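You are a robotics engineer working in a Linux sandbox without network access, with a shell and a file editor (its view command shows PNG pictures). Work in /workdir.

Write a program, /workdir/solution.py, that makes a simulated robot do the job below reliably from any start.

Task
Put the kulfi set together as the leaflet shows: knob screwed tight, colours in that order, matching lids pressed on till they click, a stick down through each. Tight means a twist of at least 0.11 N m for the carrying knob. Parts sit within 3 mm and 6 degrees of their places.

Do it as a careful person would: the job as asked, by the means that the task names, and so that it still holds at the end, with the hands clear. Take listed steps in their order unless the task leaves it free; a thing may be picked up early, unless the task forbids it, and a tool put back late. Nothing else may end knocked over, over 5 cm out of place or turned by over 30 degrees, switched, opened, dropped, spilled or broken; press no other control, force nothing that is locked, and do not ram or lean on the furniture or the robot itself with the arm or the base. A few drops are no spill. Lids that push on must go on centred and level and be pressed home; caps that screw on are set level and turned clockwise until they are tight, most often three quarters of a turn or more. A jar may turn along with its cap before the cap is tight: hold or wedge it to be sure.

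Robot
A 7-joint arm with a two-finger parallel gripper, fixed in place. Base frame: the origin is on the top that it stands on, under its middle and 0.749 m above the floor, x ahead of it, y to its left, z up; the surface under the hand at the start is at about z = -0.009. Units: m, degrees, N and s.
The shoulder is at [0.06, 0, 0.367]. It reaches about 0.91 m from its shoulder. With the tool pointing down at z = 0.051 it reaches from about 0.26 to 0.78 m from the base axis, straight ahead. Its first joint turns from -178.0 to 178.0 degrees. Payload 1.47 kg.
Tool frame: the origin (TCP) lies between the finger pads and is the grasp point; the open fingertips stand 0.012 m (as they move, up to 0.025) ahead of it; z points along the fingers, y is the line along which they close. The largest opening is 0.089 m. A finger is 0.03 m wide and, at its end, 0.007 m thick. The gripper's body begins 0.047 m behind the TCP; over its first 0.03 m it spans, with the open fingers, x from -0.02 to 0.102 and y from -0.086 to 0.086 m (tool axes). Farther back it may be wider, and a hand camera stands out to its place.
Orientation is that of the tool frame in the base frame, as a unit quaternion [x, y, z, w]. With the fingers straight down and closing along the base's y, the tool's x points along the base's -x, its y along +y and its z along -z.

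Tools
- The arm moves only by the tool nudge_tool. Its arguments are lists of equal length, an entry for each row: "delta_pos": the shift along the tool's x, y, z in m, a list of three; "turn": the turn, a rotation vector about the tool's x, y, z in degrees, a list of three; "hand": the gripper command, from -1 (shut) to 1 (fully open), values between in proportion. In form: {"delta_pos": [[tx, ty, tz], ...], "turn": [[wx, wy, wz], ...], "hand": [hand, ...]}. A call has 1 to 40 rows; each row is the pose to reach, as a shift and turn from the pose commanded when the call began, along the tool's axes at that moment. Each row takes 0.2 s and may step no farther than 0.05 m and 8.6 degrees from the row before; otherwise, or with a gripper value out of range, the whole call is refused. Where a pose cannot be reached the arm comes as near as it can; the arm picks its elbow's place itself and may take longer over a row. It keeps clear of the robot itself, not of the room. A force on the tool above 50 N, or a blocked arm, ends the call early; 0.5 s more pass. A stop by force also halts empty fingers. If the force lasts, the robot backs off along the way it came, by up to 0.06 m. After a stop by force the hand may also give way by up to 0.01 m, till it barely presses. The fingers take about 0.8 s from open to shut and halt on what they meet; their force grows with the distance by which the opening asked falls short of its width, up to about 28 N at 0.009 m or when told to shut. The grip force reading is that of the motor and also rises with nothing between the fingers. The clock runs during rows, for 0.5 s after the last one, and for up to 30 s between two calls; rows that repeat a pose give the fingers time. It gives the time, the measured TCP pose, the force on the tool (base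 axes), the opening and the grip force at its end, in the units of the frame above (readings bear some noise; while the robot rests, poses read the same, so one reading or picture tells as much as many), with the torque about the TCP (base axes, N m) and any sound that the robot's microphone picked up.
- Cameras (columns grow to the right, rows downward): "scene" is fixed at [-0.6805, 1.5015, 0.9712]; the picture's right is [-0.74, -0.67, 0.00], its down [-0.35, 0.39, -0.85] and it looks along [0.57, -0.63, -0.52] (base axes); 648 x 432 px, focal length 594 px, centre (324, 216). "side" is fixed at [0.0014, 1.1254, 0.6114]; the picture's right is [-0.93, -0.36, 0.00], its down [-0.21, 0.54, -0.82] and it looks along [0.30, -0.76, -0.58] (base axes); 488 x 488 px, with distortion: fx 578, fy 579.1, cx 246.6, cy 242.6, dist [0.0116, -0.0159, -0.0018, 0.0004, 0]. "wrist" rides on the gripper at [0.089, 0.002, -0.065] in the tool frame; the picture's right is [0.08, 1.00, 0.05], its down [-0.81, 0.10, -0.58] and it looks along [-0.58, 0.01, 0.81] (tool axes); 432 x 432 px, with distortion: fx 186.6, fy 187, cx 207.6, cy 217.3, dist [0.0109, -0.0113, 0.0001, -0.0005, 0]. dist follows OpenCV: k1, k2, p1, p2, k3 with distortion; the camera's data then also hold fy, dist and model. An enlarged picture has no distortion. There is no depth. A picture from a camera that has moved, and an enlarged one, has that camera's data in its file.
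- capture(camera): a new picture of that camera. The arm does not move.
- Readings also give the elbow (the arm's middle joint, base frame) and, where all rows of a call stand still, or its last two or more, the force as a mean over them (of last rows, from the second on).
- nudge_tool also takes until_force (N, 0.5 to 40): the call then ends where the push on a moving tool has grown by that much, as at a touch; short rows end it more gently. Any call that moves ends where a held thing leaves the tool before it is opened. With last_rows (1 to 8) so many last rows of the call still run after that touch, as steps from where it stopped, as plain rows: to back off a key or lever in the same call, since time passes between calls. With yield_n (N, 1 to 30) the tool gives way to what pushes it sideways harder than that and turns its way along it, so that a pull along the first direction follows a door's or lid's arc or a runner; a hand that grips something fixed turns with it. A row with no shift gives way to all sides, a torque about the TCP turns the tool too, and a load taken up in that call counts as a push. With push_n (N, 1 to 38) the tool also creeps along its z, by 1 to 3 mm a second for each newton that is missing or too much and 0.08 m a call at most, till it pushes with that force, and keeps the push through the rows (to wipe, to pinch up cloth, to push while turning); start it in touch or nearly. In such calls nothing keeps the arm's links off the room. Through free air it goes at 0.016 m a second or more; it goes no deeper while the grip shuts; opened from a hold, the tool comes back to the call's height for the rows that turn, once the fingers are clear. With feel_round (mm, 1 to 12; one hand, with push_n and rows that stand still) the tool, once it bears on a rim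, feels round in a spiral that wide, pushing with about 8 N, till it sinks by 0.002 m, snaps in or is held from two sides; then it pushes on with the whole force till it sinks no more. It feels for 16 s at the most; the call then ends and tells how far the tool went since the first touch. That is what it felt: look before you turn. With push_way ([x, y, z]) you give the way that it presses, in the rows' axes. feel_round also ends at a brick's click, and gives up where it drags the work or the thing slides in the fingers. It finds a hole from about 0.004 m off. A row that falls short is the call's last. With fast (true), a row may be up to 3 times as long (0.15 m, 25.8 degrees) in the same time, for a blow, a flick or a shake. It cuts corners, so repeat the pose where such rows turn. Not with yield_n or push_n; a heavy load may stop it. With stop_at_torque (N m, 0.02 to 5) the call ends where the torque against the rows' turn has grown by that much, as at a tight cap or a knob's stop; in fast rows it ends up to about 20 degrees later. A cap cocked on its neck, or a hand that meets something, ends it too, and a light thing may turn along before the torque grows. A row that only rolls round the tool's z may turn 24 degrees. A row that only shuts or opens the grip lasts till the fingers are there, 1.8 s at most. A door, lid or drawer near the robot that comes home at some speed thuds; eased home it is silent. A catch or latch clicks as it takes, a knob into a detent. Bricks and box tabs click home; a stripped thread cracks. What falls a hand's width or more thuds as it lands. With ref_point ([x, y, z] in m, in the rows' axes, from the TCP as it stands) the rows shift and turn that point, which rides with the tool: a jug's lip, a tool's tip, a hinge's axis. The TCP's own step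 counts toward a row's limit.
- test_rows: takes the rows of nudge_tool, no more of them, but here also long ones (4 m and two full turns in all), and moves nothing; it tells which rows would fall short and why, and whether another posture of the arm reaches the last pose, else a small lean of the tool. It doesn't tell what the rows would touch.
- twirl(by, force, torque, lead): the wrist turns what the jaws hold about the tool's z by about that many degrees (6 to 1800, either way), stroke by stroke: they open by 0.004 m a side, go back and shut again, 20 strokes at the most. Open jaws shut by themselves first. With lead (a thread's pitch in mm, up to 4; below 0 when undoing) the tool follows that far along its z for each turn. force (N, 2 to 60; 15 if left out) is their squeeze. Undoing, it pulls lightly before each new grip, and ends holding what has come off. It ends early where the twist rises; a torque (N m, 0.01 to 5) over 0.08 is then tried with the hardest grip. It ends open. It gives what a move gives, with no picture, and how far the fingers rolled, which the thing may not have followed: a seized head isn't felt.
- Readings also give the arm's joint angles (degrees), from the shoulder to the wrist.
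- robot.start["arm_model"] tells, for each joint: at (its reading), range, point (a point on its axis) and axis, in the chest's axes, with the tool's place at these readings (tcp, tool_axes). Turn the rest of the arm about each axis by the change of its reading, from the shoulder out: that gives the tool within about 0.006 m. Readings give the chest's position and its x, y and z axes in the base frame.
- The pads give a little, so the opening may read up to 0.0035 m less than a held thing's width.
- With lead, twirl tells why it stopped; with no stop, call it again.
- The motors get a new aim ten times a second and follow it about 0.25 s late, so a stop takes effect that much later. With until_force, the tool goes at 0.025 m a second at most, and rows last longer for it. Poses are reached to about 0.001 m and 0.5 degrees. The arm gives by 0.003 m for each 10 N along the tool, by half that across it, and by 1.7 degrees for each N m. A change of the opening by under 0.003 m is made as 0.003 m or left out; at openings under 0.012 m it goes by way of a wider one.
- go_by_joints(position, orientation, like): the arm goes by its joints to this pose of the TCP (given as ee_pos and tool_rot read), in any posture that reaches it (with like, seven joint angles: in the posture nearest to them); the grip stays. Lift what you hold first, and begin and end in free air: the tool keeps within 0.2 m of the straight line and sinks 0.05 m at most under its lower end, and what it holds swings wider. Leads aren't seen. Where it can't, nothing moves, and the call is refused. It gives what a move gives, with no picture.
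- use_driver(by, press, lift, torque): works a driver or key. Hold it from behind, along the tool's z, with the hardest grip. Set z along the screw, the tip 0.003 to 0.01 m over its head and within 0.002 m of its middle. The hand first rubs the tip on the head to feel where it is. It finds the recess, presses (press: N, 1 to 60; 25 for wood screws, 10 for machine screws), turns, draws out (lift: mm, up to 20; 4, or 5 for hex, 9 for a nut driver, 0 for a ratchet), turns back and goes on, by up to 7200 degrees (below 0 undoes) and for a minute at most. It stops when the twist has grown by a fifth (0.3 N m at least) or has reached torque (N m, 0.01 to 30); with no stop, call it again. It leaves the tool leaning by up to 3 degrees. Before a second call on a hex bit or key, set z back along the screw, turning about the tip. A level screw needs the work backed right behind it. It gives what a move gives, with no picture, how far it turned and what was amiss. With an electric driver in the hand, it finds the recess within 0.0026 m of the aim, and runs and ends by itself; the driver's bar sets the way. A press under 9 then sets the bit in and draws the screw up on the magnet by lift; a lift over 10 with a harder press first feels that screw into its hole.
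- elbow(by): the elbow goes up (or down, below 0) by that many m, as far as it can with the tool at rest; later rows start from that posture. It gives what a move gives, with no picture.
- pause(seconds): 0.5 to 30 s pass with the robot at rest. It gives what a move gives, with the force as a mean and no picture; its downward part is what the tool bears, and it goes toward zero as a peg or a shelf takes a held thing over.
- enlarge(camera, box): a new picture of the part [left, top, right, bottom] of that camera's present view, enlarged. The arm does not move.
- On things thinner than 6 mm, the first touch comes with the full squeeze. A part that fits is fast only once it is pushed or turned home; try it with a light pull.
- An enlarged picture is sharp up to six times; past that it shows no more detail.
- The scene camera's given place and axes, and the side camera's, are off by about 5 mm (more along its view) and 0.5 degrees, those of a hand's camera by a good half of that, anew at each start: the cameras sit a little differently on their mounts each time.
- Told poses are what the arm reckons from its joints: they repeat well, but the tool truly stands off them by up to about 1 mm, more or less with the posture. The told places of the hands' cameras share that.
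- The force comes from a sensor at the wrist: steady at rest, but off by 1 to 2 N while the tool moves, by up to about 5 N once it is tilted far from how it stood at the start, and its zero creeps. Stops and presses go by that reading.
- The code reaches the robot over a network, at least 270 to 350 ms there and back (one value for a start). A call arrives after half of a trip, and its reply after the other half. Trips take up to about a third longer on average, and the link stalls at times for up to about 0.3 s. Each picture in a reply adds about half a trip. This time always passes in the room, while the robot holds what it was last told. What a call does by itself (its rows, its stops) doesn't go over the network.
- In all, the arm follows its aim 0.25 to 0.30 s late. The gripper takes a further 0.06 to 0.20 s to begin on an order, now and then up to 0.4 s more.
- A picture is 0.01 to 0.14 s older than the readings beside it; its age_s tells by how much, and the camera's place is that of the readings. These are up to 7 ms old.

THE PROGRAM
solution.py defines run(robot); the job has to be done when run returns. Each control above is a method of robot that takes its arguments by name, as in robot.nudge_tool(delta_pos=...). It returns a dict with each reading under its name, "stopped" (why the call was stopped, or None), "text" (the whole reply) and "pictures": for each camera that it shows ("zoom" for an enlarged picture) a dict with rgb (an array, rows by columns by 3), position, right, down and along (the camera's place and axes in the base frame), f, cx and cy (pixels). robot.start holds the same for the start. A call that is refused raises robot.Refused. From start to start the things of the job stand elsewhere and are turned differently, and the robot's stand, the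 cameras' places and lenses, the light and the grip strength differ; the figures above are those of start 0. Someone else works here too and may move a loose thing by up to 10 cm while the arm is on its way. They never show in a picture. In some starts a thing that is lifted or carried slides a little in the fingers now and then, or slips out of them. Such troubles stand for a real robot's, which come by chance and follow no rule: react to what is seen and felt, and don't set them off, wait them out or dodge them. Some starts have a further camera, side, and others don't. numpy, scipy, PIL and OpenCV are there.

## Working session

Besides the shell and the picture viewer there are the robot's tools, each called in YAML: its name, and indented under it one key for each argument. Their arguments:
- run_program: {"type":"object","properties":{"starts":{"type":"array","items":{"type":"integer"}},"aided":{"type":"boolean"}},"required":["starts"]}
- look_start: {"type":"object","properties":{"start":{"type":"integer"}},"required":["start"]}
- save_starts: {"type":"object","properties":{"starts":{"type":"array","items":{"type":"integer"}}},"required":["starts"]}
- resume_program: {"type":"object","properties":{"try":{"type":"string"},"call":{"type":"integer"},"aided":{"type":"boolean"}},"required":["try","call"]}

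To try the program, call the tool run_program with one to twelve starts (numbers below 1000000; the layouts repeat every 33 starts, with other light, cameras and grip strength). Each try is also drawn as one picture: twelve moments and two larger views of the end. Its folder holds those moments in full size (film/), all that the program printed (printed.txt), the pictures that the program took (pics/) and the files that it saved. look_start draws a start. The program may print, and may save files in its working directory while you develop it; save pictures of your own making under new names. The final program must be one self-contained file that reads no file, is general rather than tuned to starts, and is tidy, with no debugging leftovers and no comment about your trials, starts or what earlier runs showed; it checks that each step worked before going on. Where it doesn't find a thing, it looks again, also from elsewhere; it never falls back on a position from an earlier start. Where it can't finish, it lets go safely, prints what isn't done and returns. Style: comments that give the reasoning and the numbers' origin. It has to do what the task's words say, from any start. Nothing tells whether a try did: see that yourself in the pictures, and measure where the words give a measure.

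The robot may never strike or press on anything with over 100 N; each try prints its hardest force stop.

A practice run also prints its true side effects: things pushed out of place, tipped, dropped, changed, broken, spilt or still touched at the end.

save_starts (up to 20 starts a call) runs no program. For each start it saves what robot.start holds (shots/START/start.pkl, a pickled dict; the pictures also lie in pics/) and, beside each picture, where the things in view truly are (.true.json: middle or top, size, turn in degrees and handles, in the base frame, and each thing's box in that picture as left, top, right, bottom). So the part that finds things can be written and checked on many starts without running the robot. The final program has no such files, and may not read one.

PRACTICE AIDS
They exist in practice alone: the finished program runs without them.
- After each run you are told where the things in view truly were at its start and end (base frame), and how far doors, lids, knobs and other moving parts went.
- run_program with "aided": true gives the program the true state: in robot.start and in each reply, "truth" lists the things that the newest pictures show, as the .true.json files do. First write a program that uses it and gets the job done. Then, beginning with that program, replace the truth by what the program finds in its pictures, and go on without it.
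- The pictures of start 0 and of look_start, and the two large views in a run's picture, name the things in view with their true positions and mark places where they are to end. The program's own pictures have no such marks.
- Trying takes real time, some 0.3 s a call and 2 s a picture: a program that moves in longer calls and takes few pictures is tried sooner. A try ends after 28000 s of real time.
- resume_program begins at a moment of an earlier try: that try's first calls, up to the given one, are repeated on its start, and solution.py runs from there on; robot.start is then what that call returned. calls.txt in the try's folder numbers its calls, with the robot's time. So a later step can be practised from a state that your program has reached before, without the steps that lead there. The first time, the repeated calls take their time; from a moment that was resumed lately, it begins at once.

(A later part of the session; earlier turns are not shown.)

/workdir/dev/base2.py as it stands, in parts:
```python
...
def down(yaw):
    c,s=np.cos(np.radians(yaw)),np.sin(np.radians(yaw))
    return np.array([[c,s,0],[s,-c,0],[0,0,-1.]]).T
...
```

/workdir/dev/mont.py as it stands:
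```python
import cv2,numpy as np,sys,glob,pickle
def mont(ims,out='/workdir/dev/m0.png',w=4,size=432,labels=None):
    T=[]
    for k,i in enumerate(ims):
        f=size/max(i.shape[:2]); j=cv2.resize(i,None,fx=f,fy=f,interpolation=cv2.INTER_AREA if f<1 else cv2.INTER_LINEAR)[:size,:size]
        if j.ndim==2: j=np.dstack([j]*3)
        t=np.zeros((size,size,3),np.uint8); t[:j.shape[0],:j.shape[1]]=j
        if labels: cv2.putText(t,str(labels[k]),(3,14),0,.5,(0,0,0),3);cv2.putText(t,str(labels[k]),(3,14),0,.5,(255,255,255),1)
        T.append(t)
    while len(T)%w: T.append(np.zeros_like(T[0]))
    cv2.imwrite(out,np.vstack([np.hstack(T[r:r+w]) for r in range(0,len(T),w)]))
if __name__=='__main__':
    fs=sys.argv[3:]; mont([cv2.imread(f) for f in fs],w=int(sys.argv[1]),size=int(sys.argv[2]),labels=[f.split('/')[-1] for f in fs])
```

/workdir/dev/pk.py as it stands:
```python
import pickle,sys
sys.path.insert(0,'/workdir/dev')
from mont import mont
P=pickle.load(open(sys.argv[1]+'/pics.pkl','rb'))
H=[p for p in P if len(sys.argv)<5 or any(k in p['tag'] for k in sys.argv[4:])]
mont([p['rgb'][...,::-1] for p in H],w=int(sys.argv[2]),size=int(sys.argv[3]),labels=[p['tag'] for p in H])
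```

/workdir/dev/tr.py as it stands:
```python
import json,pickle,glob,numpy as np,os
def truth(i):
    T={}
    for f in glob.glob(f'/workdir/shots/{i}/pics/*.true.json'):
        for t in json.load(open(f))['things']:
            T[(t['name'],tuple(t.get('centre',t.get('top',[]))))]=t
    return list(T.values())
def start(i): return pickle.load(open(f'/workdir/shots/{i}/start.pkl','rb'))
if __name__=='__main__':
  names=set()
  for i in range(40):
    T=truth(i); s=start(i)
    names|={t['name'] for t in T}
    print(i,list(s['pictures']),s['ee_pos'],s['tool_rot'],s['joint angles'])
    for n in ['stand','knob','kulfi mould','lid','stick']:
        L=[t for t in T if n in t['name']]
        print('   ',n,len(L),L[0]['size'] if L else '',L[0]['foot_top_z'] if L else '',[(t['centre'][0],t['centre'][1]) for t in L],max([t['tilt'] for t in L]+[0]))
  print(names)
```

resume_program:
  try: "010_start8"
  call: 88
  aided: true

```text
start 8: the program ran to its end; ended at 318 s after 61 calls; force stops 0; side effects: none; picture: runs/011_start8/film.png
truly, at the start (base frame, m): kulfi stand middle [0.255, 0.191, 0.063], turned -88.0 degrees; green kulfi mould middle [0.063, 0.551, 0.053], turned 15.0 degrees; bamboo stick middle [0.289, 0.431, 0.085], turned -79.0 degrees; pink kulfi mould middle [0.13, 0.525, 0.053], turned -9.0 degrees; bamboo stick middle [0.248, 0.427, 0.085], turned -110.0 degrees; yellow kulfi mould middle [0.147, 0.454, 0.053], turned 11.0 degrees; bamboo stick middle [0.28, 0.478, 0.085], turned -49.0 degrees; green kulfi mould middle [0.114, 0.366, 0.053], turned -65.0 degrees; bamboo stick middle [0.245, 0.468, 0.085], turned -96.0 degrees; pink kulfi mould middle [0.045, 0.487, 0.053], turned -164.0 degrees; bamboo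 stick middle [0.27, 0.525, 0.085], turned -77.0 degrees; yellow kulfi mould middle [0.178, 0.367, 0.053], turned 142.0 degrees; bamboo stick middle [0.234, 0.518, 0.085], turned -56.0 degrees; carrying knob middle [0.364, -0.015, 0.02], turned 99.0 degrees; green mould lid middle [0.177, 0.034, 0.013], turned 42.0 degrees; pink mould lid middle [0.201, -0.066, 0.013], turned -117.0 degrees
truly, at the end (base frame, m): kulfi stand middle [0.255, 0.191, 0.063], turned -88.0 degrees; green kulfi mould middle [0.063, 0.551, 0.053], turned 15.0 degrees; bamboo stick middle [0.289, 0.431, 0.085], turned -79.0 degrees; pink kulfi mould middle [0.13, 0.525, 0.053], turned -9.0 degrees; bamboo stick middle [0.248, 0.427, 0.085], turned -110.0 degrees; yellow kulfi mould middle [0.147, 0.454, 0.053], turned 11.0 degrees; bamboo stick middle [0.28, 0.478, 0.085], turned -49.0 degrees; green kulfi mould middle [0.114, 0.366, 0.053], turned -65.0 degrees; bamboo stick middle [0.245, 0.468, 0.085], turned -96.0 degrees; pink kulfi mould middle [0.252, 0.259, 0.057], turned 155.0 degrees; bamboo stick middle [0.27, 0.525, 0.085], turned -77.0 degrees; yellow kulfi mould middle [0.178, 0.367, 0.053], turned 142.0 degrees; bamboo stick middle [0.234, 0.518, 0.085], turned -56.0 degrees; carrying knob middle [0.255, 0.191, 0.135], turned 126.0 degrees; green mould lid middle [0.177, 0.034, 0.013], turned 42.0 degrees; pink mould lid middle [0.201, -0.066, 0.013], turned -117.0 degrees
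.1 -0.1] [-0.16 -0.   -0.06] F [-0.3, -0.4, 0.1] M [0.07, -0.03, -0.01] gap 0.0 22.8  
go t 289.4 p [252.7 260.  121.7] err [ 0.1 -0.2 -0. ] [-0.16 -0.   -0.06] F [-0.5, -0.3, 0.2] M [0.06, -0.06, 0.0] gap 0.0 22.7  
go t 290.6 p [252.8 260.2 120.6] err [ 0.2  0.  -0.1] [-0.16 -0.   -0.06] F [-0.3, -0.3, 0.0] M [0.07, -0.03, 0.01] gap 0.0 23.0  
go t 291.9 p [252.6 260.2 119.7] err [ 0.  0. -0.] [-0.16 -0.   -0.06] F [-0.4, -0.2, 0.1] M [0.04, -0.05, 0.0] gap 0.0 23.0  
go t 293.2 p [252.7 260.  118.5] err [ 0.1 -0.2 -0.2] [-0.16 -0.   -0.06] F [-0.3, -0.3, 0.2] M [0.05, -0.03, 0.0] gap 0.0 22.8  
go t 294.6 p [252.8 260.1 117.7] err [ 0.2 -0.1 -0. ] [-0.16 -0.   -0.06] F [-0.2, -0.1, 0.2] M [0.03, -0.03, 0.01] gap 0.0 23.1  
go t 295.8 p [252.7 260.  116.3] err [ 0.1 -0.2 -0.4] [ 0.    0.   -0.06] F [-0.3, -0.3, 0.1] M [0.06, -0.04, 0.0] gap 0.0 22.3  
go t 297.1 p [252.7 259.8 115.3] err [ 0.1 -0.4 -0.4] [-0.16 -0.   -0.06] F [-0.2, -0.3, -0.1] M [0.04, -0.03, 0.0] gap 0.0 23.2  
go t 298.4 p [252.6 260.1 114.3] err [ 0.  -0.1 -0.4] [-0.16 -0.   -0.06] F [-0.3, -0.4, 0.0] M [0.06, -0.02, 0.0] gap 0.0 22.8  
go t 299.6 p [252.7 259.9 113.3] err [ 0.1 -0.3 -0.4] [ 0.    0.   -0.06] F [-0.4, 0.0, 0.1] M [0.01, -0.06, -0.01] gap 0.0 22.5  
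go t 300.9 p [252.7 259.8 113.3] err [ 0.1 -0.4  0.6] [-0.16 -0.   -0.06] F [-0.2, -0.2, -0.2] M [0.04, -0.03, 0.0] gap 0.0 22.3  
   TRUE green mould lid [0.177, 0.034, 0.013] 42.0 0 [0.001, 0.025]
go t 302.6 p [252.5 259.8 114.2] err [-0.1 -0.4 -0.1] [-0.16 -0.   -0.06] F [-0.3, -0.1, -0.2] M [0.03, -0.05, -0.01] gap 0.0 23.0  
go t 304.3 p [252.6 260.2 114.4] err [0.  0.  0.1] [ 0.16  0.   -0.06] F [-0.29, 0.54, 0.24] M [0.16, -0.1, 0.0] gap 0.0269 0.1  
go t 306.3 p [252.3 260.1 175.8] err [-0.3 -0.1 -0.2] [ 0.    0.   -0.06] F [-0.44, -0.67, 0.02] M [0.04, -0.08, 0.0] gap 0.0272 0.0  
   TRUE green mould lid [0.177, 0.034, 0.013] 42.0 0 [0.001, 0.025]
go t 308.1 p [252.6 259.7 256. ] err [ 0.  -0.5  0. ] [ 0.08 -0.08 -0.06] F [-0.2, -0.6, -0.3] M [0.08, -0.01, -0.01] gap 0.0166 0.1  
jump t 310.9 p [233.8 518.4 265.2] err [-0.2  0.4  0.2] [ 0.24 -0.09 -0.02] F [-0.4, -0.2, -0.1] M [0.04, -0.05, 0.0] gap 0.0166 0.0  
[ 70.3  17.7   1.3 104.8  -0.5  57.3  61.8]
go t 312.7 p [234.5 518.2 215.1] err [0.5 0.2 0.1] [ 0.01 -0.11  0.1 ] F [-0.25, -0.2, -0.29] M [0.05, -0.03, 0.0] gap 0.0166 0.1  
go t 317.1 p [234.1 518.  215.1] err [0.1 0.  0.1] [-0.01  0.16 -0.18] F [-0.47, -0.25, 0.0] M [0.05, -0.06, 0.0] gap 0.0166 0.0
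```

```bash
cd /workdir && cut -c1-210 runs/011_start8/printed.txt | head -38; python3 dev/pk.py runs/011_start8 5 380
```

```text
go t 233.6 p [255.3 191.6 161.8] err [0.1 0.  0. ] [-0.    0.   -1.15] F [0.03, -0.33, 0.08] M [-0.02, 0.0, 0.0] gap 0.0595 0.0  
go t 235.1 p [255.  192.  261.6] err [-0.2  0.4 -0.2] [ 0.01 -0.11 -1.15] F [0.0, -0.4, -0.1] M [0.06, -0.01, -0.01] gap 0.0595 0.1  
jump t 237.9 p [ 44.5 487.1 280. ] err [-0.5  0.1  0. ] [-0.04 -0.11 -0.2 ] F [-0.3, -0.1, 0.0] M [0.02, -0.02, -0.01] gap 0.0595 0.0  
[ 89.4   6.1   2.5 117.7  -0.5  56.2 -44.4]
go t 239.9 p [ 45.4 486.3 170. ] err [ 0.4 -0.7  0. ] [ 0.11 -0.04 -0.3 ] F [-0.22, 0.03, -0.33] M [0.02, 0.03, -0.02] gap 0.0595 0.0  
go t 242.1 p [ 44.4 486.8 114.8] err [-0.6 -0.2 -0.4] [-0.04 -0.11  0.17] F [-0.3, -0.2, 0.1] M [0.03, -0.03, 0.0] gap 0.0595 0.1  
go t 243.9 p [ 44.5 486.8 115.1] err [-0.5 -0.2 -0.1] [0.   0.   0.17] F [-0.24, -0.04, 0.34] M [0.0, -0.01, 0.0] gap 0.0464 8.8  
   TRUE pink kulfi mould [0.045, 0.487, 0.053] -164.0 0 [0.0, 0.105]
go t 246.4 p [ 44.5 486.1 290.4] err [-0.5 -0.9  0.4] [-0.04 -0.11  0.17] F [-0.4, -0.2, -0.1] M [0.03, -0.04, -0.02] gap 0.0464 8.6  
jump t 248.1 p [252.6 258.9 285.5] err [ 0.  -1.3 -0.5] [ 0.16  0.   -0.06] F [-0.6, -0.8, -0.3] M [0.1, -0.06, 0.0] gap 0.0464 8.4  
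[ 73.  -27.9 -18.6 149.1 -10.   57.8 -30.2]
go t 250.1 p [252.6 260.4 189. ] err [ 0.   0.2 -0.2] [-0.    0.16  0.11] F [-0.11, 0.11, -0.51] M [0.04, -0.03, 0.0] gap 0.0464 8.4  
   TRUE pink kulfi mould [0.253, 0.26, 0.126] 151.0 0 [0.074, 0.179]
go{'until_force': 4} t 253.7 p [252.6 259.4 130.9] err [ 0.  -0.8 -0.3] [-0.08 -0.24  0.11] F [-0.4, -0.1, -0.1] M [0.02, -0.06, -0.01] gap 0.0464 9.2  
go{'until_force': 3} t 256.1 p [252.7 259.8 119.6] err [ 0.1 -0.4  8.4] [-0.08 -0.24  0.11] F [-0.6, -0.2, 0.4] M [0.03, -0.03, -0.01] gap 0.0464 9.1 stopped in row 8: the force on the tool changed by as much a
go t 257.6 p [252.8 260.  119.7] err [0.1 0.2 0.1] [0. 0. 0.] F [-0.28, -0.26, 0.12] M [0.06, -0.02, -0.01] gap 0.0464 9.2  
   TRUE pink kulfi mould [0.253, 0.26, 0.057] 151.0 0 [0.005, 0.11]
go t 259.6 p [252.7 259.9 119.6] err [0.  0.1 0. ] [ 0.08  0.24 -0.  ] F [-0.22, -0.17, -0.04] M [0.02, -0.05, 0.0] gap 0.056 0.0  
go t 261.4 p [252.7 260.6 165.7] err [ 0.1  0.4 -0.3] [ 0.08  0.24 -0.  ] F [-0.38, -0.38, -0.03] M [0.0, -0.06, -0.01] gap 0.056 0.0  
   TRUE pink kulfi mould [0.252, 0.26, 0.057] 151.0 0 [0.005, 0.109]
go t 263.2 p [252.9 260.4 246.4] err [0.3 0.2 0.4] [0.16 0.17 0.  ] F [-0.4, -0.3, 0.2] M [0.06, -0.04, -0.01] gap 0.0301 0.0  
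jump t 265.6 p [200.9 -65.9 250.7] err [-0.1  0.1 -0.3] [ 0.22 -0.05  0.26] F [-0.1, -0.1, 0.2] M [0.03, -0.01, -0.01] gap 0.0301 0.1  
[  6.4 -83.9 -30.1 175.5 -29.8  87.8  28.9]
go t 267.1 p [201.7 -66.1 174.8] err [  0.7  -0.1 103.8] [ 0.22 -0.05  0.01] F [-0.3, -0.2, 0.0] M [0.03, -0.04, -0.01] gap 0.0301 0.1  {'out of reach, approached as far as the arm can': 'row 3 (row 3: joint 2,
go{'until_force': 3} t 269.1 p [203.8 -67.6 168.2] err [  2.8  -1.6 129.5] [0.12 0.56 0.01] F [-0.2, -0.4, 0.0] M [0.08, -0.02, 0.0] gap 0.0301 0.1  {'out of reach, approached as far as the arm can': 'row 2 (ro
go t 271.1 p [203.8 -67.6 168.2] err [  2.8  -1.6 129.5] [0.12 0.56 0.01] F [-0.27, -0.17, -0.03] M [0.05, -0.05, 0.01] gap 0.0 22.7  
   TRUE pink mould lid [0.201, -0.066, 0.013] -117.0 0 [0.001, 0.025]
go t 273.5 p [205.3 -67.7 360.1] err [  4.3  -1.7 129.1] [0.07 0.34 0.13] F [-0.4, -0.4, -0.3] M [0.07, -0.05, -0.01] gap 0.0 22.9  
jump t 275.9 p [252.3 259.7 225.8] err [-0.3 -0.5 -0.2] [ 0.   -0.16  0.11] F [-0.3, -0.1, 0.1] M [0.02, -0.03, 0.0] gap 0.0 23.1  
[101.3 -28.9 -48.6 153.6 -28.5  49.9 -16.5]
go t 277.8 p [252.4 260.6 156.7] err [-0.2  0.4 -0. ] [ 0.    0.   -0.06] F [-0.2, 0.06, -0.32] M [0.04, -0.05, -0.01] gap 0.0 22.7  
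   TRUE green mould lid [0.177, 0.034, 0.013] 42.0 0 [0.001, 0.025]
go{'until_force': 3} t 282.6 p [252.4 260.2 127.1] err [-0.2  0.   0.4] [-0.16 -0.   -0.06] F [-0.4, -0.4, -0.1] M [0.07, -0.04, 0.0] gap 0.0 22.7  
   TRUE green mould lid [0.177, 0.034, 0.013] 42.0 0 [0.001, 0.025]
go t 284.3 p [252.5 260.3 125.7] err [-0.1  0.1 -0. ] [-0.16 -0.   -0.06] F [-0.3, -0.2, -0.2] M [0.04, -0.04, 0.0] gap 0.0 22.8  
go t 285.6 p [252.6 260.4 124.8] err [0.  0.2 0.1] [-0.16 -0.   -0.06] F [-0.5, -0.5, 0.1] M [0.08, -0.06, 0.0] gap 0.0 22.0  
go t 286.9 p [252.5 260.3 123.7] err [-0.1  0.1 -0. ] [ 0.    0.   -0.06] F [-0.5, -0.3, 0.0] M [0.06, -0.07, -0.01] gap 0.0 23.0  
go t 288.1 p [252.5 260.1 122.6] err [-0.1 -0.1 -0.1] [-0.16 -0.   -0.06] F [-0.3, -0.4, 0.1] M [0.07, -0.03, -0.01] gap 0.0 22.8  
```

View /workdir/dev/m0.png

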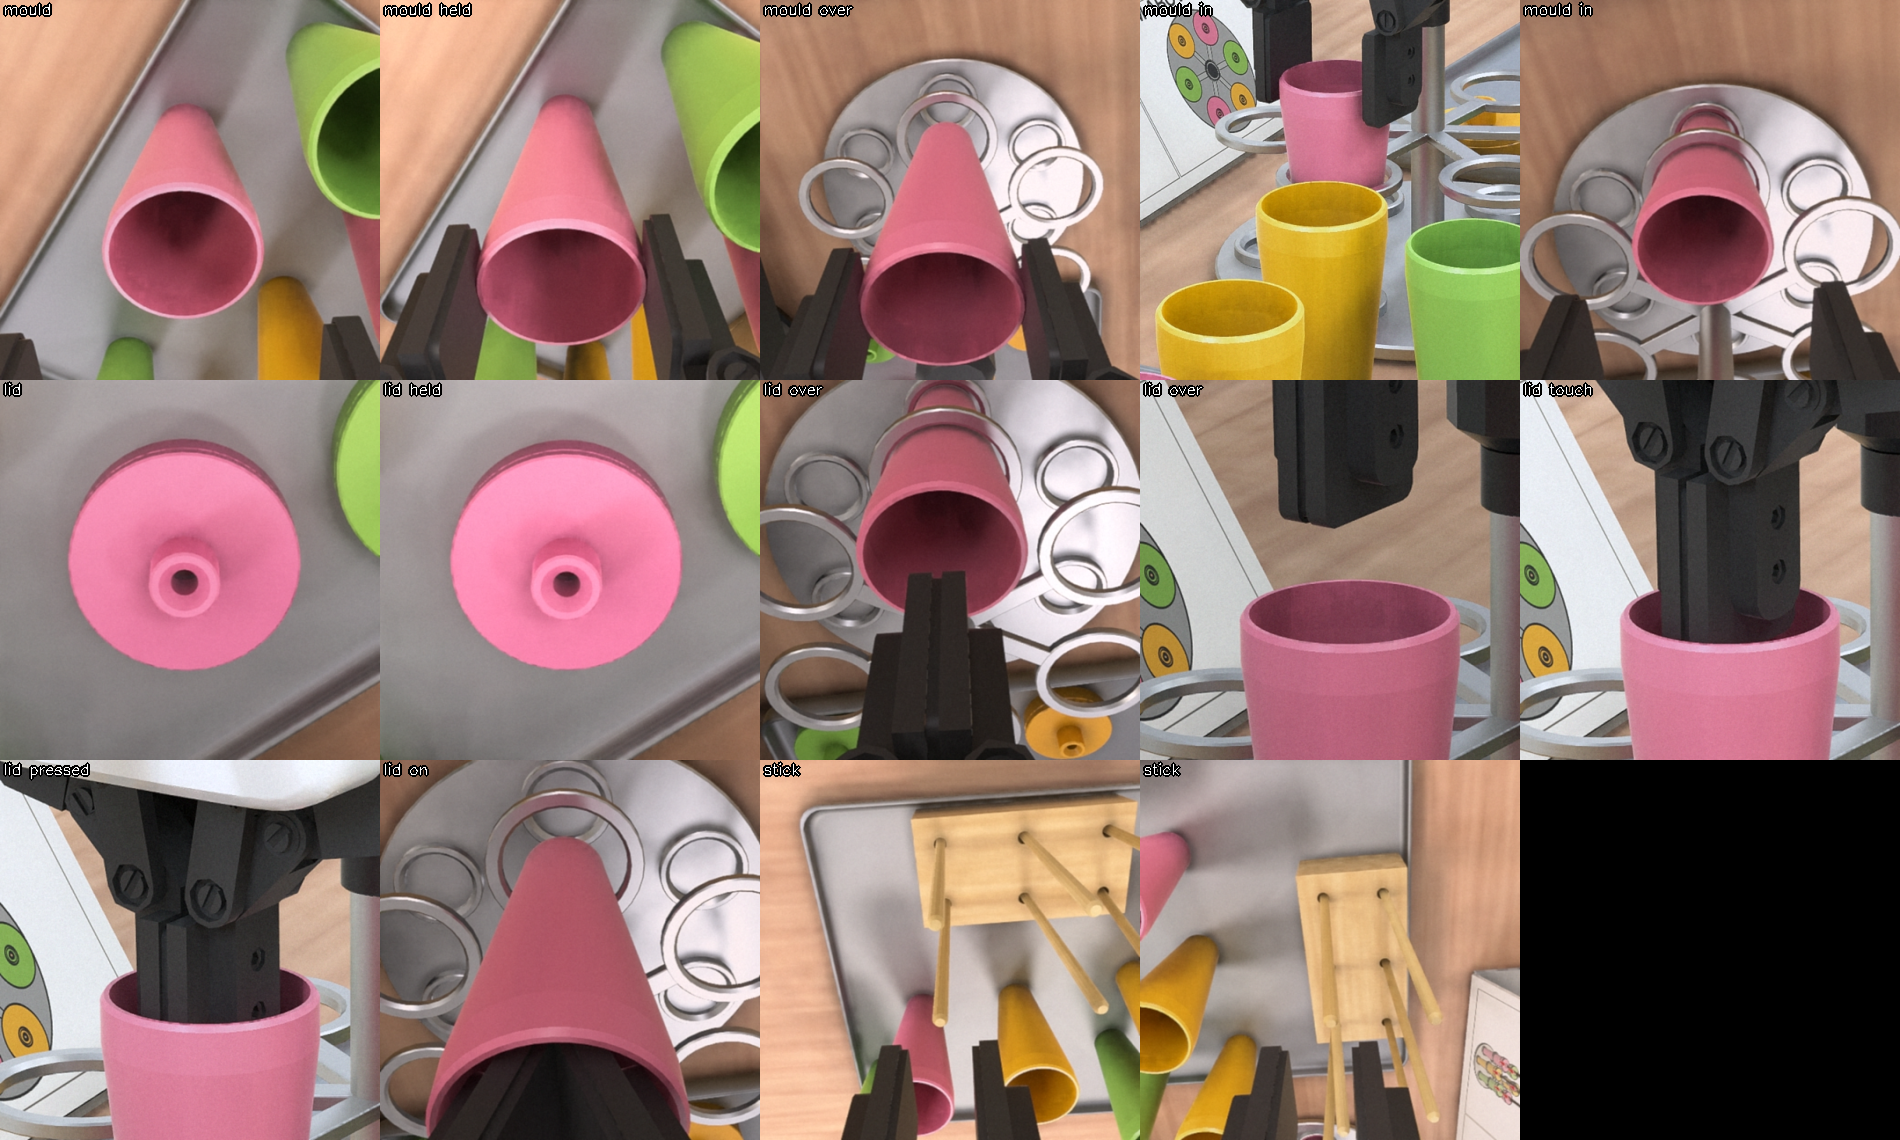

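```bash
cd /workdir && grep "out of reach" runs/011_start8/printed.txt | cut -c130-700; cd dev; python3 -c "
from tr import *
import matplotlib
" 2>&1 | tail -1; python3 -c "
from tr import *
import cv2
im=np.full((900,600,3),255,np.uint8)
def px(x,y): return (int(150+x*550),int(450-y*550))
cv2.rectangle(im,px(-.15,.17),px(.15,-.17),(0,0,0),1)
for r in (.15,.2,.7): cv2.circle(im,px(.06,0),int(r*550),(180,180,180),1)
rs=[]
for i in range(40):
  for t in truth(i):
    n=t['name'];c=t['centre']
    col=(0,0,255) if 'lid' in n else (0,0,0) if 'knob' in n else (255,0,0) if 'stand' in n else (0,160,0) if 'mould' in n else (0,160,200)
    cv2.circle(im,px(*c[:2]),3,col,-1)
    r=np.hypot(c[0]-.06,c[1])
    if r<.235 or r>.68: rs.append((round(r,3),i,n,c[:2]))
for r in sorted(rs): print(r)
cv2.imwrite('m0.png',im)
"
```

```text
1 0.1  {'out of reach, approached as far as the arm can': 'row 3 (row 3: joint 2, 4 at its end (1 is at the shoulder); short by 0.032 m and 0.0 degrees)'}
.0] gap 0.0301 0.1  {'out of reach, approached as far as the arm can': 'row 2 (row 2: joint 2, 4 at its end (1 is at the shoulder); short by 0.009 m and 0.0 degrees)'}
ModuleNotFoundError: No module named 'matplotlib'
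(np.float64(0.117), 28, 'green mould lid', [0.177, -0.006])
(np.float64(0.119), 19, 'yellow mould lid', [0.177, -0.022])
(np.float64(0.12), 16, 'yellow mould lid', [0.179, -0.015])
(np.float64(0.122), 8, 'green mould lid', [0.177, 0.034])
(np.float64(0.133), 19, 'carrying knob', [0.15, -0.098])
(np.float64(0.133), 28, 'pink mould lid', [0.174, -0.068])
(np.float64(0.152), 22, 'pink mould lid', [0.189, -0.08])
(np.float64(0.156), 8, 'pink mould lid', [0.201, -0.066])
(np.float64(0.159), 11, 'pink mould lid', [0.215, -0.035])
(np.float64(0.16), 6, 'yellow mould lid', [0.22, -0.006])
(np.float64(0.16), 39, 'yellow mould lid', [0.22, -0.006])
(np.float64(0.162), 26, 'pink mould lid', [0.183, -0.106])
(np.float64(0.165), 27, 'pink mould lid', [0.217, 0.05])
(np.float64(0.166), 4, 'yellow mould lid', [0.189, -0.105])
(np.float64(0.166), 37, 'yellow mould lid', [0.189, -0.105])
(np.float64(0.176), 32, 'yellow mould lid', [0.197, -0.111])
(np.float64(0.178), 5, 'green mould lid', [0.192, -0.12])
(np.float64(0.178), 38, 'green mould lid', [0.192, -0.12])
(np.float64(0.189), 20, 'green mould lid', [0.209, -0.116])
(np.float64(0.192), 15, 'green mould lid', [0.162, -0.163])
(np.float64(0.2), 17, 'pink mould lid', [0.26, -0.014])
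(np.float64(0.205), 17, 'carrying knob', [0.246, 0.086])
(np.float64(0.211), 2, 'green mould lid', [0.257, -0.076])
(np.float64(0.211), 35, 'green mould lid', [0.257, -0.076])
(np.float64(0.215), 26, 'green mould lid', [0.272, -0.036])
(np.float64(0.216), 20, 'kulfi stand', [0.248, 0.107])
(np.float64(0.219), 23, 'carrying knob', [0.208, -0.161])
(np.float64(0.222), 24, 'pink mould lid', [0.092, -0.22])
(np.float64(0.223), 12, 'green mould lid', [-0.079, -0.175])
(np.float64(0.225), 15, 'kulfi stand', [0.281, 0.042])
(np.float64(0.229), 19, 'green mould lid', [0.264, -0.103])
(np.float64(0.23), 11, 'carrying knob', [0.277, 0.076])
(np.float64(0.231), 20, 'carrying knob', [0.28, -0.069])
(np.float64(0.231), 30, 'green mould lid', [0.278, -0.075])
(np.float64(0.234), 16, 'green mould lid', [0.261, -0.12])
(np.float64(0.68), 0, 'bamboo stick', [0.365, 0.608])
(np.float64(0.68), 33, 'bamboo stick', [0.365, 0.608])
(np.float64(0.681), 18, 'bamboo stick', [0.347, 0.618])
(np.float64(0.683), 4, 'bamboo stick', [0.666, 0.315])
(np.float64(0.683), 37, 'bamboo stick', [0.666, 0.315])
(np.float64(0.685), 33, 'pink kulfi mould', [0.271, 0.652])
(np.float64(0.686), 0, 'pink kulfi mould', [0.272, 0.652])
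(np.float64(0.686), 12, 'bamboo stick', [0.508, -0.519])
(np.float64(0.686), 18, 'green kulfi mould', [0.084, 0.686])
(np.float64(0.686), 29, 'bamboo stick', [0.731, 0.143])
(np.float64(0.688), 11, 'bamboo stick', [0.397, 0.6])
(np.float64(0.688), 36, 'pink kulfi mould', [0.591, -0.438])
(np.float64(0.689), 3, 'bamboo stick', [0.492, -0.537])
(np.float64(0.689), 3, 'pink kulfi mould', [0.591, -0.439])
(np.float64(0.689), 5, 'yellow kulfi mould', [0.699, 0.257])
(np.float64(0.689), 36, 'bamboo stick', [0.492, -0.537])
(np.float64(0.689), 38, 'yellow kulfi mould', [0.699, 0.257])
(np.float64(0.691), 29, 'bamboo stick', [0.743, 0.105])
(np.float64(0.695), 5, 'bamboo stick', [0.737, 0.159])
(np.float64(0.695), 29, 'pink kulfi mould', [0.715, 0.233])
(np.float64(0.695), 38, 'bamboo stick', [0.737, 0.159])
(np.float64(0.697), 0, 'bamboo stick', [0.399, 0.609])
(np.float64(0.697), 5, 'bamboo stick', [0.746, 0.123])
(np.float64(0.697), 12, 'bamboo stick', [0.556, -0.49])
(np.float64(0.697), 33, 'bamboo stick', [0.398, 0.609])
(np.float64(0.697), 38, 'bamboo stick', [0.746, 0.123])
(np.float64(0.699), 0, 'green kulfi mould', [0.207, 0.683])
(np.float64(0.699), 33, 'green kulfi mould', [0.206, 0.684])
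(np.float64(0.7), 3, 'green kulfi mould', [0.678, -0.328])
(np.float64(0.7), 36, 'green kulfi mould', [0.678, -0.328])
(np.float64(0.703), 4, 'bamboo stick', [0.698, 0.295])
(np.float64(0.703), 18, 'bamboo stick', [0.306, 0.659])
(np.float64(0.703), 37, 'bamboo stick', [0.698, 0.295])
(np.float64(0.704), 3, 'bamboo stick', [0.542, -0.513])
(np.float64(0.704), 36, 'bamboo stick', [0.542, -0.513])
(np.float64(0.715), 12, 'yellow kulfi mould', [0.629, -0.433])
(np.float64(0.716), 18, 'pink kulfi mould', [-0.041, 0.709])
(np.float64(0.718), 18, 'bamboo stick', [0.339, 0.662])
(np.float64(0.719), 0, 'bamboo stick', [0.358, 0.654])
(np.float64(0.719), 12, 'bamboo stick', [0.552, -0.524])
(np.float64(0.72), 33, 'bamboo stick', [0.358, 0.655])
(np.float64(0.722), 12, 'green kulfi mould', [0.741, -0.239])
(np.float64(0.724), 3, 'bamboo stick', [0.535, -0.546])
(np.float64(0.724), 36, 'bamboo stick', [0.535, -0.546])
(np.float64(0.735), 12, 'bamboo stick', [0.599, -0.5])
(np.float64(0.736), 0, 'bamboo stick', [0.397, 0.654])
(np.float64(0.736), 33, 'bamboo stick', [0.397, 0.654])
(np.float64(0.742), 18, 'pink kulfi mould', [0.253, 0.716])
(np.float64(0.744), 18, 'bamboo stick', [0.305, 0.703])
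(np.float64(0.753), 12, 'bamboo stick', [0.596, -0.529])
(np.float64(0.758), 18, 'bamboo stick', [0.34, 0.704])
(np.float64(0.759), 0, 'bamboo stick', [0.361, 0.697])
(np.float64(0.759), 33, 'bamboo stick', [0.361, 0.697])
(np.float64(0.769), 0, 'pink kulfi mould', [0.264, 0.741])
(np.float64(0.769), 33, 'pink kulfi mould', [0.264, 0.741])
(np.float64(0.772), 0, 'bamboo stick', [0.395, 0.696])
(np.float64(0.772), 33, 'bamboo stick', [0.395, 0.696])
```

View /workdir/dev/m0.png

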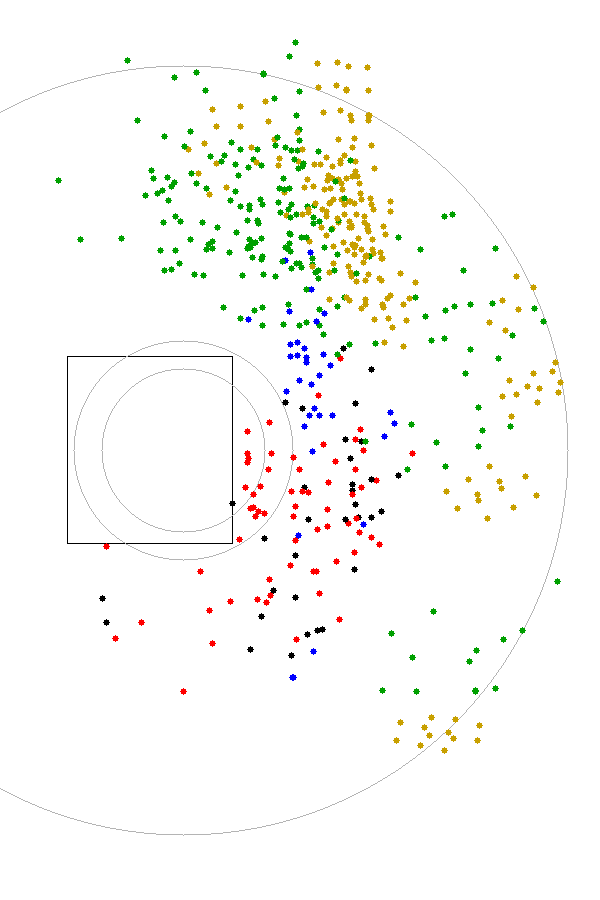

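```bash
cd /workdir/dev && cat > plate.py <<'EOF'
from tr import *
import cv2
from mont import mont
def proj(p,X):
    c=(np.array(X)-p['position'])@np.array([p['right'],p['down'],p['along']]).T
    return np.stack([p['cx']+p['f']*c[...,0]/c[...,2],p['cy']+p['f']*c[...,1]/c[...,2]],-1)
ims=[];L=[]
x0,x1,y,z0,z1=-.14,.14,.15,.07,.10
for i,cam in [(8,'side'),(19,'side'),(19,'scene'),(28,'side'),(28,'scene'),(16,'side'),(12,'scene'),(21,'scene')]:
    p=start(i)['pictures'][cam]; im=p['rgb'][...,::-1]
    c=proj(p,[.08,0,.05]); h=p['f']*.28/np.linalg.norm(np.array(p['position'])-[.08,0,.05]); k=240/h
    A=np.array([[k,0,240-k*c[0]],[0,k,240-k*c[1]]]); im=cv2.warpAffine(im,A,(480,480),flags=cv2.INTER_CUBIC)
    im=(255*(im/255.)**.7).astype(np.uint8)
    for z in (z0,z1):
        for u in proj(p,[[x0,y,z],[x1,y,z],[x1,-y,z],[x0,-y,z]]): cv2.circle(im,tuple((A@np.r_[u-.5,1]).astype(int)),2,(0,0,255),-1)
    ims.append(im);L.append(f'{i} {cam}')
mont(ims,w=4,size=480,labels=L)
EOF
python3 plate.py
```

```text
(no output)
```

View /workdir/dev/m0.png

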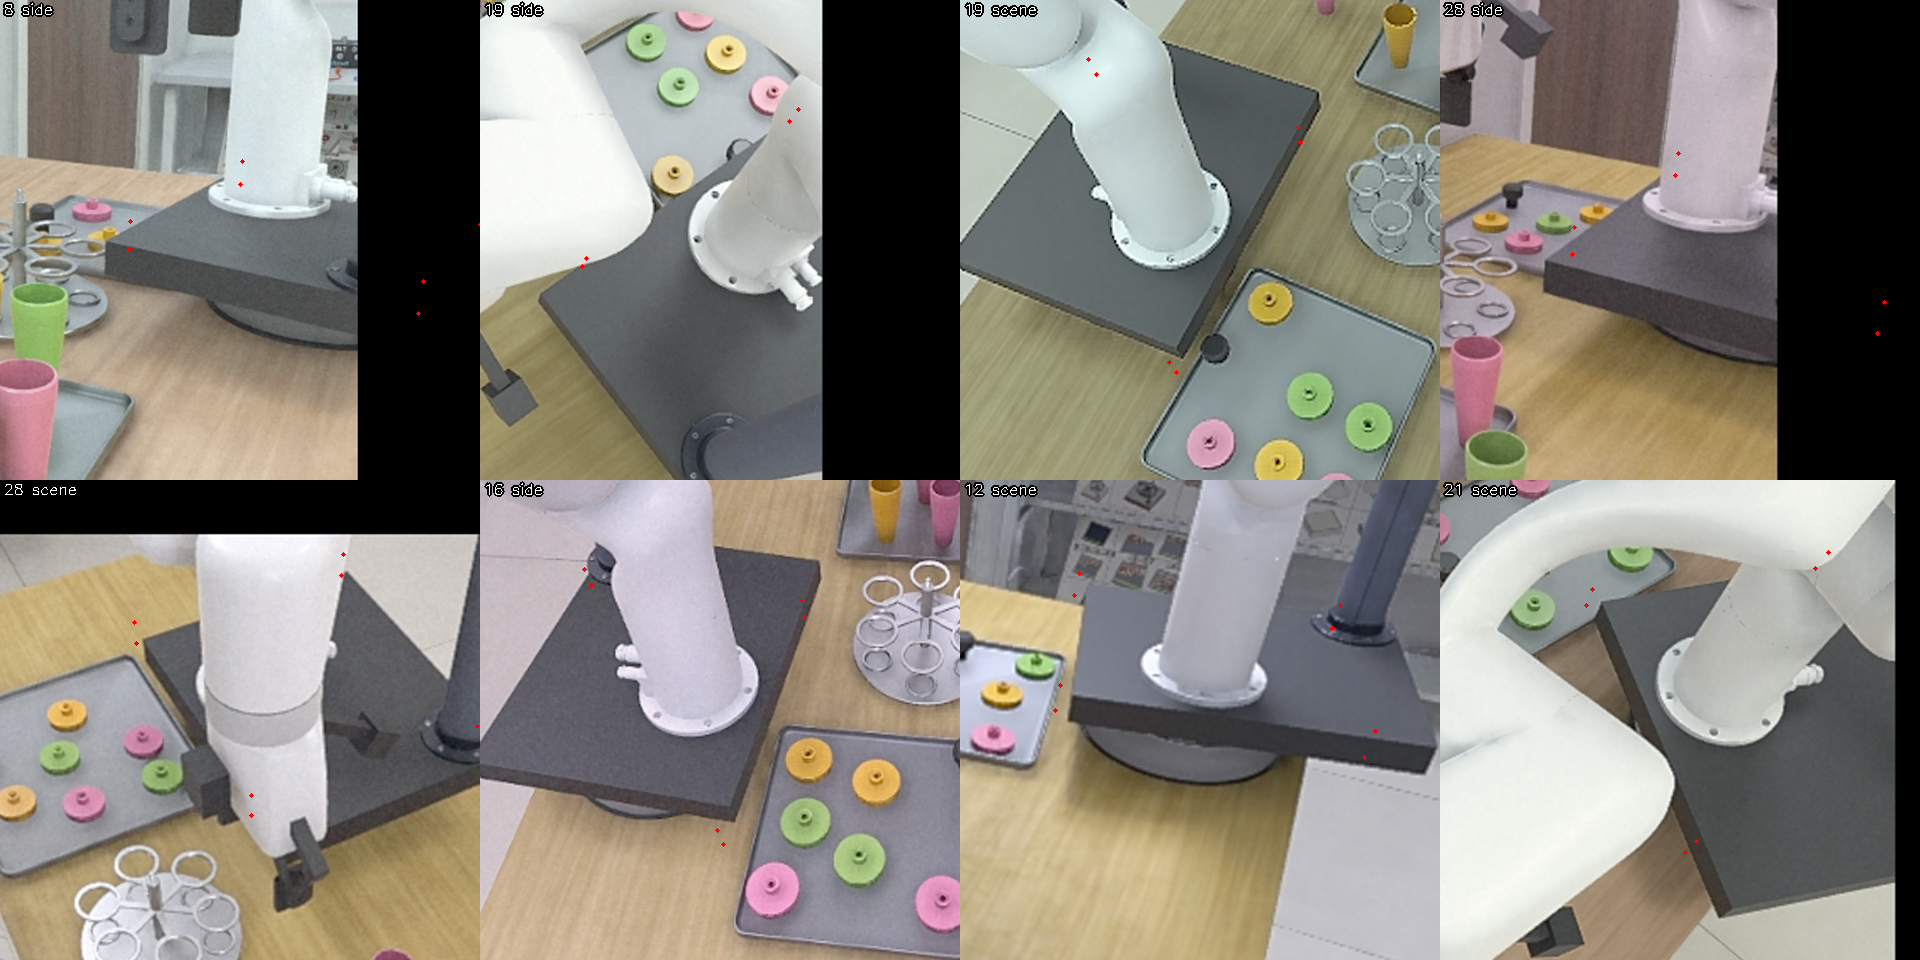

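```bash
cd /workdir/dev && cat >> plate.py <<'EOF'
def tri(obs):
    A=np.zeros((3,3));b=np.zeros(3)
    for i,cam,u,v in obs:
        p=start(i)['pictures'][cam]; c=proj(p,[.08,0,.05]); h=p['f']*.28/np.linalg.norm(np.array(p['position'])-[.08,0,.05]); k=240/h
        uv=(np.array([u%480,v%480])-240)/k+c+.5
        d=np.array([p['right'],p['down'],p['along']]).T@[(uv[0]-p['cx'])/p['f'],(uv[1]-p['cy'])/p['f'],1]; d/=np.linalg.norm(d)
        print('   at z=.1',(p['position']+d*(.1-p['position'][2])/d[2]).round(3))
        M=np.eye(3)-np.outer(d,d); A+=M; b+=M@p['position']
    print(np.linalg.lstsq(A,b,rcond=None)[0].round(3))
tri([(19,'scene',1319,92),(16,'side',821,563),(8,'side',106,243),(19,'side',540,298),(28,'side',1545,262)])
tri([(19,'scene',1181,349),(16,'side',732,807),(12,'scene',1075,695),(28,'scene',144,640),(21,'scene',1601,604)])
tri([(12,'scene',1086,588),(28,'scene',340,560)])
EOF
python3 plate.py; python3 stiff.py | head -18
```

```text
   at z=.1 [0.141 0.206 0.1  ]
   at z=.1 [0.147 0.216 0.1  ]
   at z=.1 [0.128 0.222 0.1  ]
   at z=.1 [0.134 0.216 0.1  ]
   at z=.1 [0.126 0.242 0.1  ]
[0.138 0.215 0.092]
   at z=.1 [ 0.143 -0.134  0.1  ]
   at z=.1 [ 0.145 -0.124  0.1  ]
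   at z=.1 [ 0.154 -0.134  0.1  ]
   at z=.1 [ 0.142 -0.117  0.1  ]
   at z=.1 [ 0.138 -0.13   0.1  ]
[ 0.14  -0.129  0.094]
   at z=.1 [-0.1   -0.139  0.1  ]
   at z=.1 [-0.131 -0.143  0.1  ]
[-0.13  -0.142  0.093]
[[ 60.     0.     0.  ]
 [ 60.     0.     0.  ]
 [ 60.02  -0.05 293.01]
 [112.55   0.01 293.04]
 [ 35.06  -0.01 635.6 ]
 [ 35.06  -0.01 635.6 ]
 [-40.91  -0.02 732.62]] [[ 0.  0.  1.]
 [-0.  1.  0.]
 [ 0. -0.  1.]
 [-0.  1.  0.]
 [ 0. -0.  1.]
 [ 0.  1.  0.]
 [ 0. -0.  1.]] [ -40.94    0.01 1249.42] [[-1. -0.  0.]
 [ 0. -1. -0.]
 [ 0. -0.  1.]]
[-151.0, 5.4, 141.3, 175.6, -21.0, 9.6, -79.0] [0.3  0.14 0.12]
[-72.5, -49.8, 158.1, 104.7, 33.0, 31.6, 4.1] [-0.9   1.03  0.69]
[ 0.   -0.01  2.9 ] [-0.16  0.04  0.  ] [-0.56 -3.45  6.32 -0.09  0.05 -0.01] [ 0.16  2.07 -0.4  -0.   -0.05  0.44  0.01]
```

```bash
cd /workdir/dev && cat > ik.py <<'EOF'
import numpy as np
from scipy.spatial.transform import Rotation as Rot
np.set_printoptions(precision=1,suppress=True,linewidth=200)
SH=np.array([.06,0,.367]); UP=np.array([.0525,0,.293]); FO=np.array([-.0775,0,.3425]); HA=np.array([-.076,0,.247])
RANGE=np.array([[-175.0, 175.0], [-116.0, 118.0], [-175.0, 175.0], [-3.0, 181.0], [-175.0, 175.0], [-95.0, 178.0], [-175.0, 175.0]])
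def turn(ax,deg): return Rot.from_euler(ax,deg,degrees=True).as_matrix()
def postures(p,R,q7s=np.arange(-170,171,10.)):
    out=[]
    for q7 in q7s:
        R6=R@turn('z',180-q7); w=R6.T@(p-SH)-HA
        c=(w@w-UP@UP-FO@FO)/2/np.linalg.norm(UP)/np.linalg.norm(FO)
        if abs(c)>1: continue
        q4=np.degrees(np.arccos(c)+np.arctan2(UP[0],UP[2])-np.arctan2(FO[0],FO[2]))
        v=turn('y',-q4)@UP+FO
        if abs(w[1])>abs(v[0]): continue
        a=np.degrees(np.arcsin(-w[1]/v[0]))
        for q5 in (a,(360-a)%360-180):
            u=turn('z',-q5)@v; q6=(np.degrees(np.arctan2(u[0],u[2])-np.arctan2(w[0],w[2]))+180)%360-180
            R3=R6@turn('y',-q6)@turn('z',-q5)@turn('y',-q4)
            for s in (1,-1):
                q=np.r_[np.degrees([np.arctan2(s*R3[1,2],s*R3[0,2]),s*np.arccos(R3[2,2]),np.arctan2(s*R3[2,1],-s*R3[2,0])]),q4,q5,q6,q7]
                if margin(q)>0: out.append(q)
    return np.array(out).reshape(-1,7)
def margin(q): return np.minimum(q-RANGE[:,0],RANGE[:,1]-q).min(-1)
if __name__=='__main__':
    from base2 import down
    for r,z in [(.15,.3),(.15,.12),(.15,.035),(.77,.11),(.77,.2),(.77,.25)]:
        print(r,z); Q=postures(np.array([.06+r,0,z]),down(90)); print(Q[np.abs(Q[:,2])<100])
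EOF
python3 ik.py; python3 -c "
from tr import *
print({str(start(i)['arm_model']['range']) for i in range(40)})"
```

```text
0.15 0.3
[[ -82.0733 -109.6913   35.2757  162.439    40.7449  123.5844 -160.    ]
 [ -70.1149 -102.215    35.2118  163.9846   38.473   115.0671 -150.    ]
 [ -58.2575  -94.8735   33.0858  165.4274   34.6634  106.994  -140.    ]
 [ -46.497   -88.3388   29.0053  166.712    29.4775   99.946  -130.    ]
 [ -34.8062  -83.0636   23.2562  167.7836   23.145    94.2986 -120.    ]
 [ -23.1676  -79.2643   16.2218  168.5918   15.9304   90.2291 -110.    ]
 [ -11.5709  -76.9953    8.3257  169.0951    8.1168   87.7888 -100.    ]
 [   0.      -76.2432   -0.      169.2661   -0.       86.9771  -90.    ]
 [  11.5709  -76.9953   -8.3257  169.0951   -8.1168   87.7888  -80.    ]
 [  23.1676  -79.2643  -16.2218  168.5918  -15.9304   90.2291  -70.    ]
 [  34.8062  -83.0636  -23.2562  167.7836  -23.145    94.2986  -60.    ]
 [  46.497   -88.3388  -29.0053  166.712   -29.4775   99.946   -50.    ]
 [  58.2575  -94.8735  -33.0858  165.4274  -34.6634  106.994   -40.    ]
 [  70.1149 -102.215   -35.2118  163.9846  -38.473   115.0671  -30.    ]
 [  82.0733 -109.6913  -35.2757  162.439   -40.7449  123.5844  -20.    ]
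 [-103.646   -77.8817   41.648   159.2486 -139.3816  -93.586     0.    ]
 [ -94.6125  -69.4768   41.5802  157.6986 -141.4928  -86.6452   10.    ]
 [ -85.3811  -61.5289   40.4627  156.2345 -144.6501  -80.4002   20.    ]
 [ -75.7944  -54.3024   38.2984  154.8922 -148.6049  -75.0524   30.    ]
 [ -65.636   -47.946    35.0328  153.7029 -153.1456  -70.6611   40.    ]
 [ -54.6548  -42.5454   30.5566  152.6932 -158.1056  -67.1997   50.    ]
 [ -42.6128  -38.1746   24.746   151.8849 -163.358   -64.605    60.    ]
 [ -29.3729  -34.9256   17.5541  151.2952 -168.8062  -62.8086   70.    ]
 [ -15.0281  -32.909     9.1453  150.9364 -174.3746  -61.7546   80.    ]
 [  15.0281  -32.909    -9.1453  150.9364  174.3746  -61.7546  100.    ]
 [  29.3729  -34.9256  -17.5541  151.2952  168.8062  -62.8086  110.    ]
 [  42.6128  -38.1746  -24.746   151.8849  163.358   -64.605   120.    ]
 [  54.6548  -42.5454  -30.5566  152.6932  158.1056  -67.1997  130.    ]
 [  65.636   -47.946   -35.0328  153.7029  153.1456  -70.6611  140.    ]
 [  75.7944  -54.3024  -38.2984  154.8922  148.6049  -75.0524  150.    ]
 [  85.3811  -61.5289  -40.4627  156.2345  144.6501  -80.4002  160.    ]
 [  94.6125  -69.4768  -41.5802  157.6986  141.4928  -86.6452  170.    ]]
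0.15 0.12
[[ -97.4297  -45.9583   76.2142  174.3623 -108.8805  -47.5465    0.    ]
 [ -92.8154  -32.3841   71.3177  172.1683 -119.3265  -35.5881   10.    ]
 [ -88.8165  -24.6      68.6434  170.1683 -128.1581  -29.5418   20.    ]
 [ -85.0502  -19.1895   66.9584  168.3858 -136.2668  -25.947    30.    ]
 [ -81.1162  -15.0197   65.5562  166.8415 -143.964   -23.6424   40.    ]
 [ -76.4644  -11.5911   63.7321  165.553  -151.4029  -22.1127   50.    ]
 [ -70.1053   -8.6579   60.4022  164.5352 -158.6738  -21.0948   60.    ]
 [ -59.7955   -6.123    53.2571  163.7996 -165.8362  -20.4445   70.    ]
 [ -39.62     -4.0886   36.3306  163.3548 -172.9335  -20.0815   80.    ]
 [  39.62     -4.0886  -36.3306  163.3548  172.9335  -20.0815  100.    ]
 [  59.7955   -6.123   -53.2571  163.7996  165.8362  -20.4445  110.    ]
 [  70.1053   -8.6579  -60.4022  164.5352  158.6738  -21.0948  120.    ]
 [  76.4644  -11.5911  -63.7321  165.553   151.4029  -22.1127  130.    ]
 [  81.1162  -15.0197  -65.5562  166.8415  143.964   -23.6424  140.    ]
 [  85.0502  -19.1895  -66.9584  168.3858  136.2668  -25.947   150.    ]
 [  88.8165  -24.6     -68.6434  170.1683  128.1581  -29.5418  160.    ]
 [  92.8154  -32.3841  -71.3177  172.1683  119.3265  -35.5881  170.    ]]
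0.15 0.035
[[ -73.4235   87.3893   61.3153  172.5421   61.8193  -83.8345 -170.    ]
 [  85.5216   27.2335  -48.6857  172.5421  118.1807   22.9507 -170.    ]
 [ -64.9158   69.6869   62.0956  174.6927   63.9619  -67.2782 -160.    ]
 [ 102.1482   37.4708  -57.6186  174.6927  116.0381   34.8754 -160.    ]
 [ -56.5318   53.744    60.767   176.8574   62.8547  -52.259  -150.    ]
 [ 116.4699   52.3985  -60.6641  176.8574  117.1453   50.9109 -150.    ]
 [ -48.6852   41.7627   57.1731  178.9692   58.1581  -41.2113 -140.    ]
 [ 129.0606   68.7724  -57.8138  178.9692  121.8419   68.2259 -140.    ]
 [ -41.3205   33.4316   51.4823  180.9444   50.384   -34.0268 -130.    ]
 [ 140.7335   82.6148  -50.4745  180.9444  129.616    83.2164 -130.    ]
 [  41.3205   33.4316  -51.4823  180.9444  -50.384   -34.0268  -50.    ]
 [-140.7335   82.6148   50.4745  180.9444 -129.616    83.2164  -50.    ]
 [  48.6852   41.7627  -57.1731  178.9692  -58.1581  -41.2113  -40.    ]
 [-129.0606   68.7724   57.8138  178.9692 -121.8419   68.2259  -40.    ]
 [  56.5318   53.744   -60.767   176.8574  -62.8547  -52.259   -30.    ]
 [-116.4699   52.3985   60.6641  176.8574 -117.1453   50.9109  -30.    ]
 [  64.9158   69.6869  -62.0956  174.6927  -63.9619  -67.2782  -20.    ]
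 [-102.1482   37.4708   57.6186  174.6927 -116.0381   34.8754  -20.    ]
 [  73.4235   87.3893  -61.3153  172.5421  -61.8193  -83.8345  -10.    ]
 [ -85.5216   27.2335   48.6857  172.5421 -118.1807   22.9507  -10.    ]
 [ -67.8247   21.7392   36.4097  170.4598 -122.491    15.1079    0.    ]
 [ -51.6974   19.3734   24.5238  168.4903 -127.9792   10.0601   10.    ]
 [ -38.7684   18.6354   15.2804  166.6708 -134.0565    6.7295   20.    ]
 [ -28.9754   18.6183    8.9278  165.0325 -140.4226    4.4602   30.    ]
 [ -21.5599   18.8724    4.857   163.6021 -146.9298    2.8769   40.    ]
 [ -15.7765   19.1921    2.393   162.4015 -153.5055    1.7631   50.    ]
 [ -11.0691   19.4856    1.0102  161.4489 -160.1139    0.9907   60.    ]
 [  -7.0469   19.7118    0.3283  160.7583 -166.7374    0.4826   70.    ]
 [  -3.4295   19.8524    0.0658  160.3399 -173.3675    0.1936   80.    ]
 [   3.4295   19.8524   -0.0658  160.3399  173.3675    0.1936  100.    ]
 [   7.0469   19.7118   -0.3283  160.7583  166.7374    0.4826  110.    ]
 [  11.0691   19.4856   -1.0102  161.4489  160.1139    0.9907  120.    ]
 [  15.7765   19.1921   -2.393   162.4015  153.5055    1.7631  130.    ]
 [  21.5599   18.8724   -4.857   163.6021  146.9298    2.8769  140.    ]
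 [  28.9754   18.6183   -8.9278  165.0325  140.4226    4.4602  150.    ]
 [  38.7684   18.6354  -15.2804  166.6708  134.0565    6.7295  160.    ]
 [  51.6974   19.3734  -24.5238  168.4903  127.9792   10.0601  170.    ]]
0.77 0.11
[]
0.77 0.2
[]
0.77 0.25
[]
{'[[-175.0, 175.0], [-116.0, 118.0], [-175.0, 175.0], [-3.0, 181.0], [-175.0, 175.0], [-95.0, 178.0], [-175.0, 175.0]]'}
```

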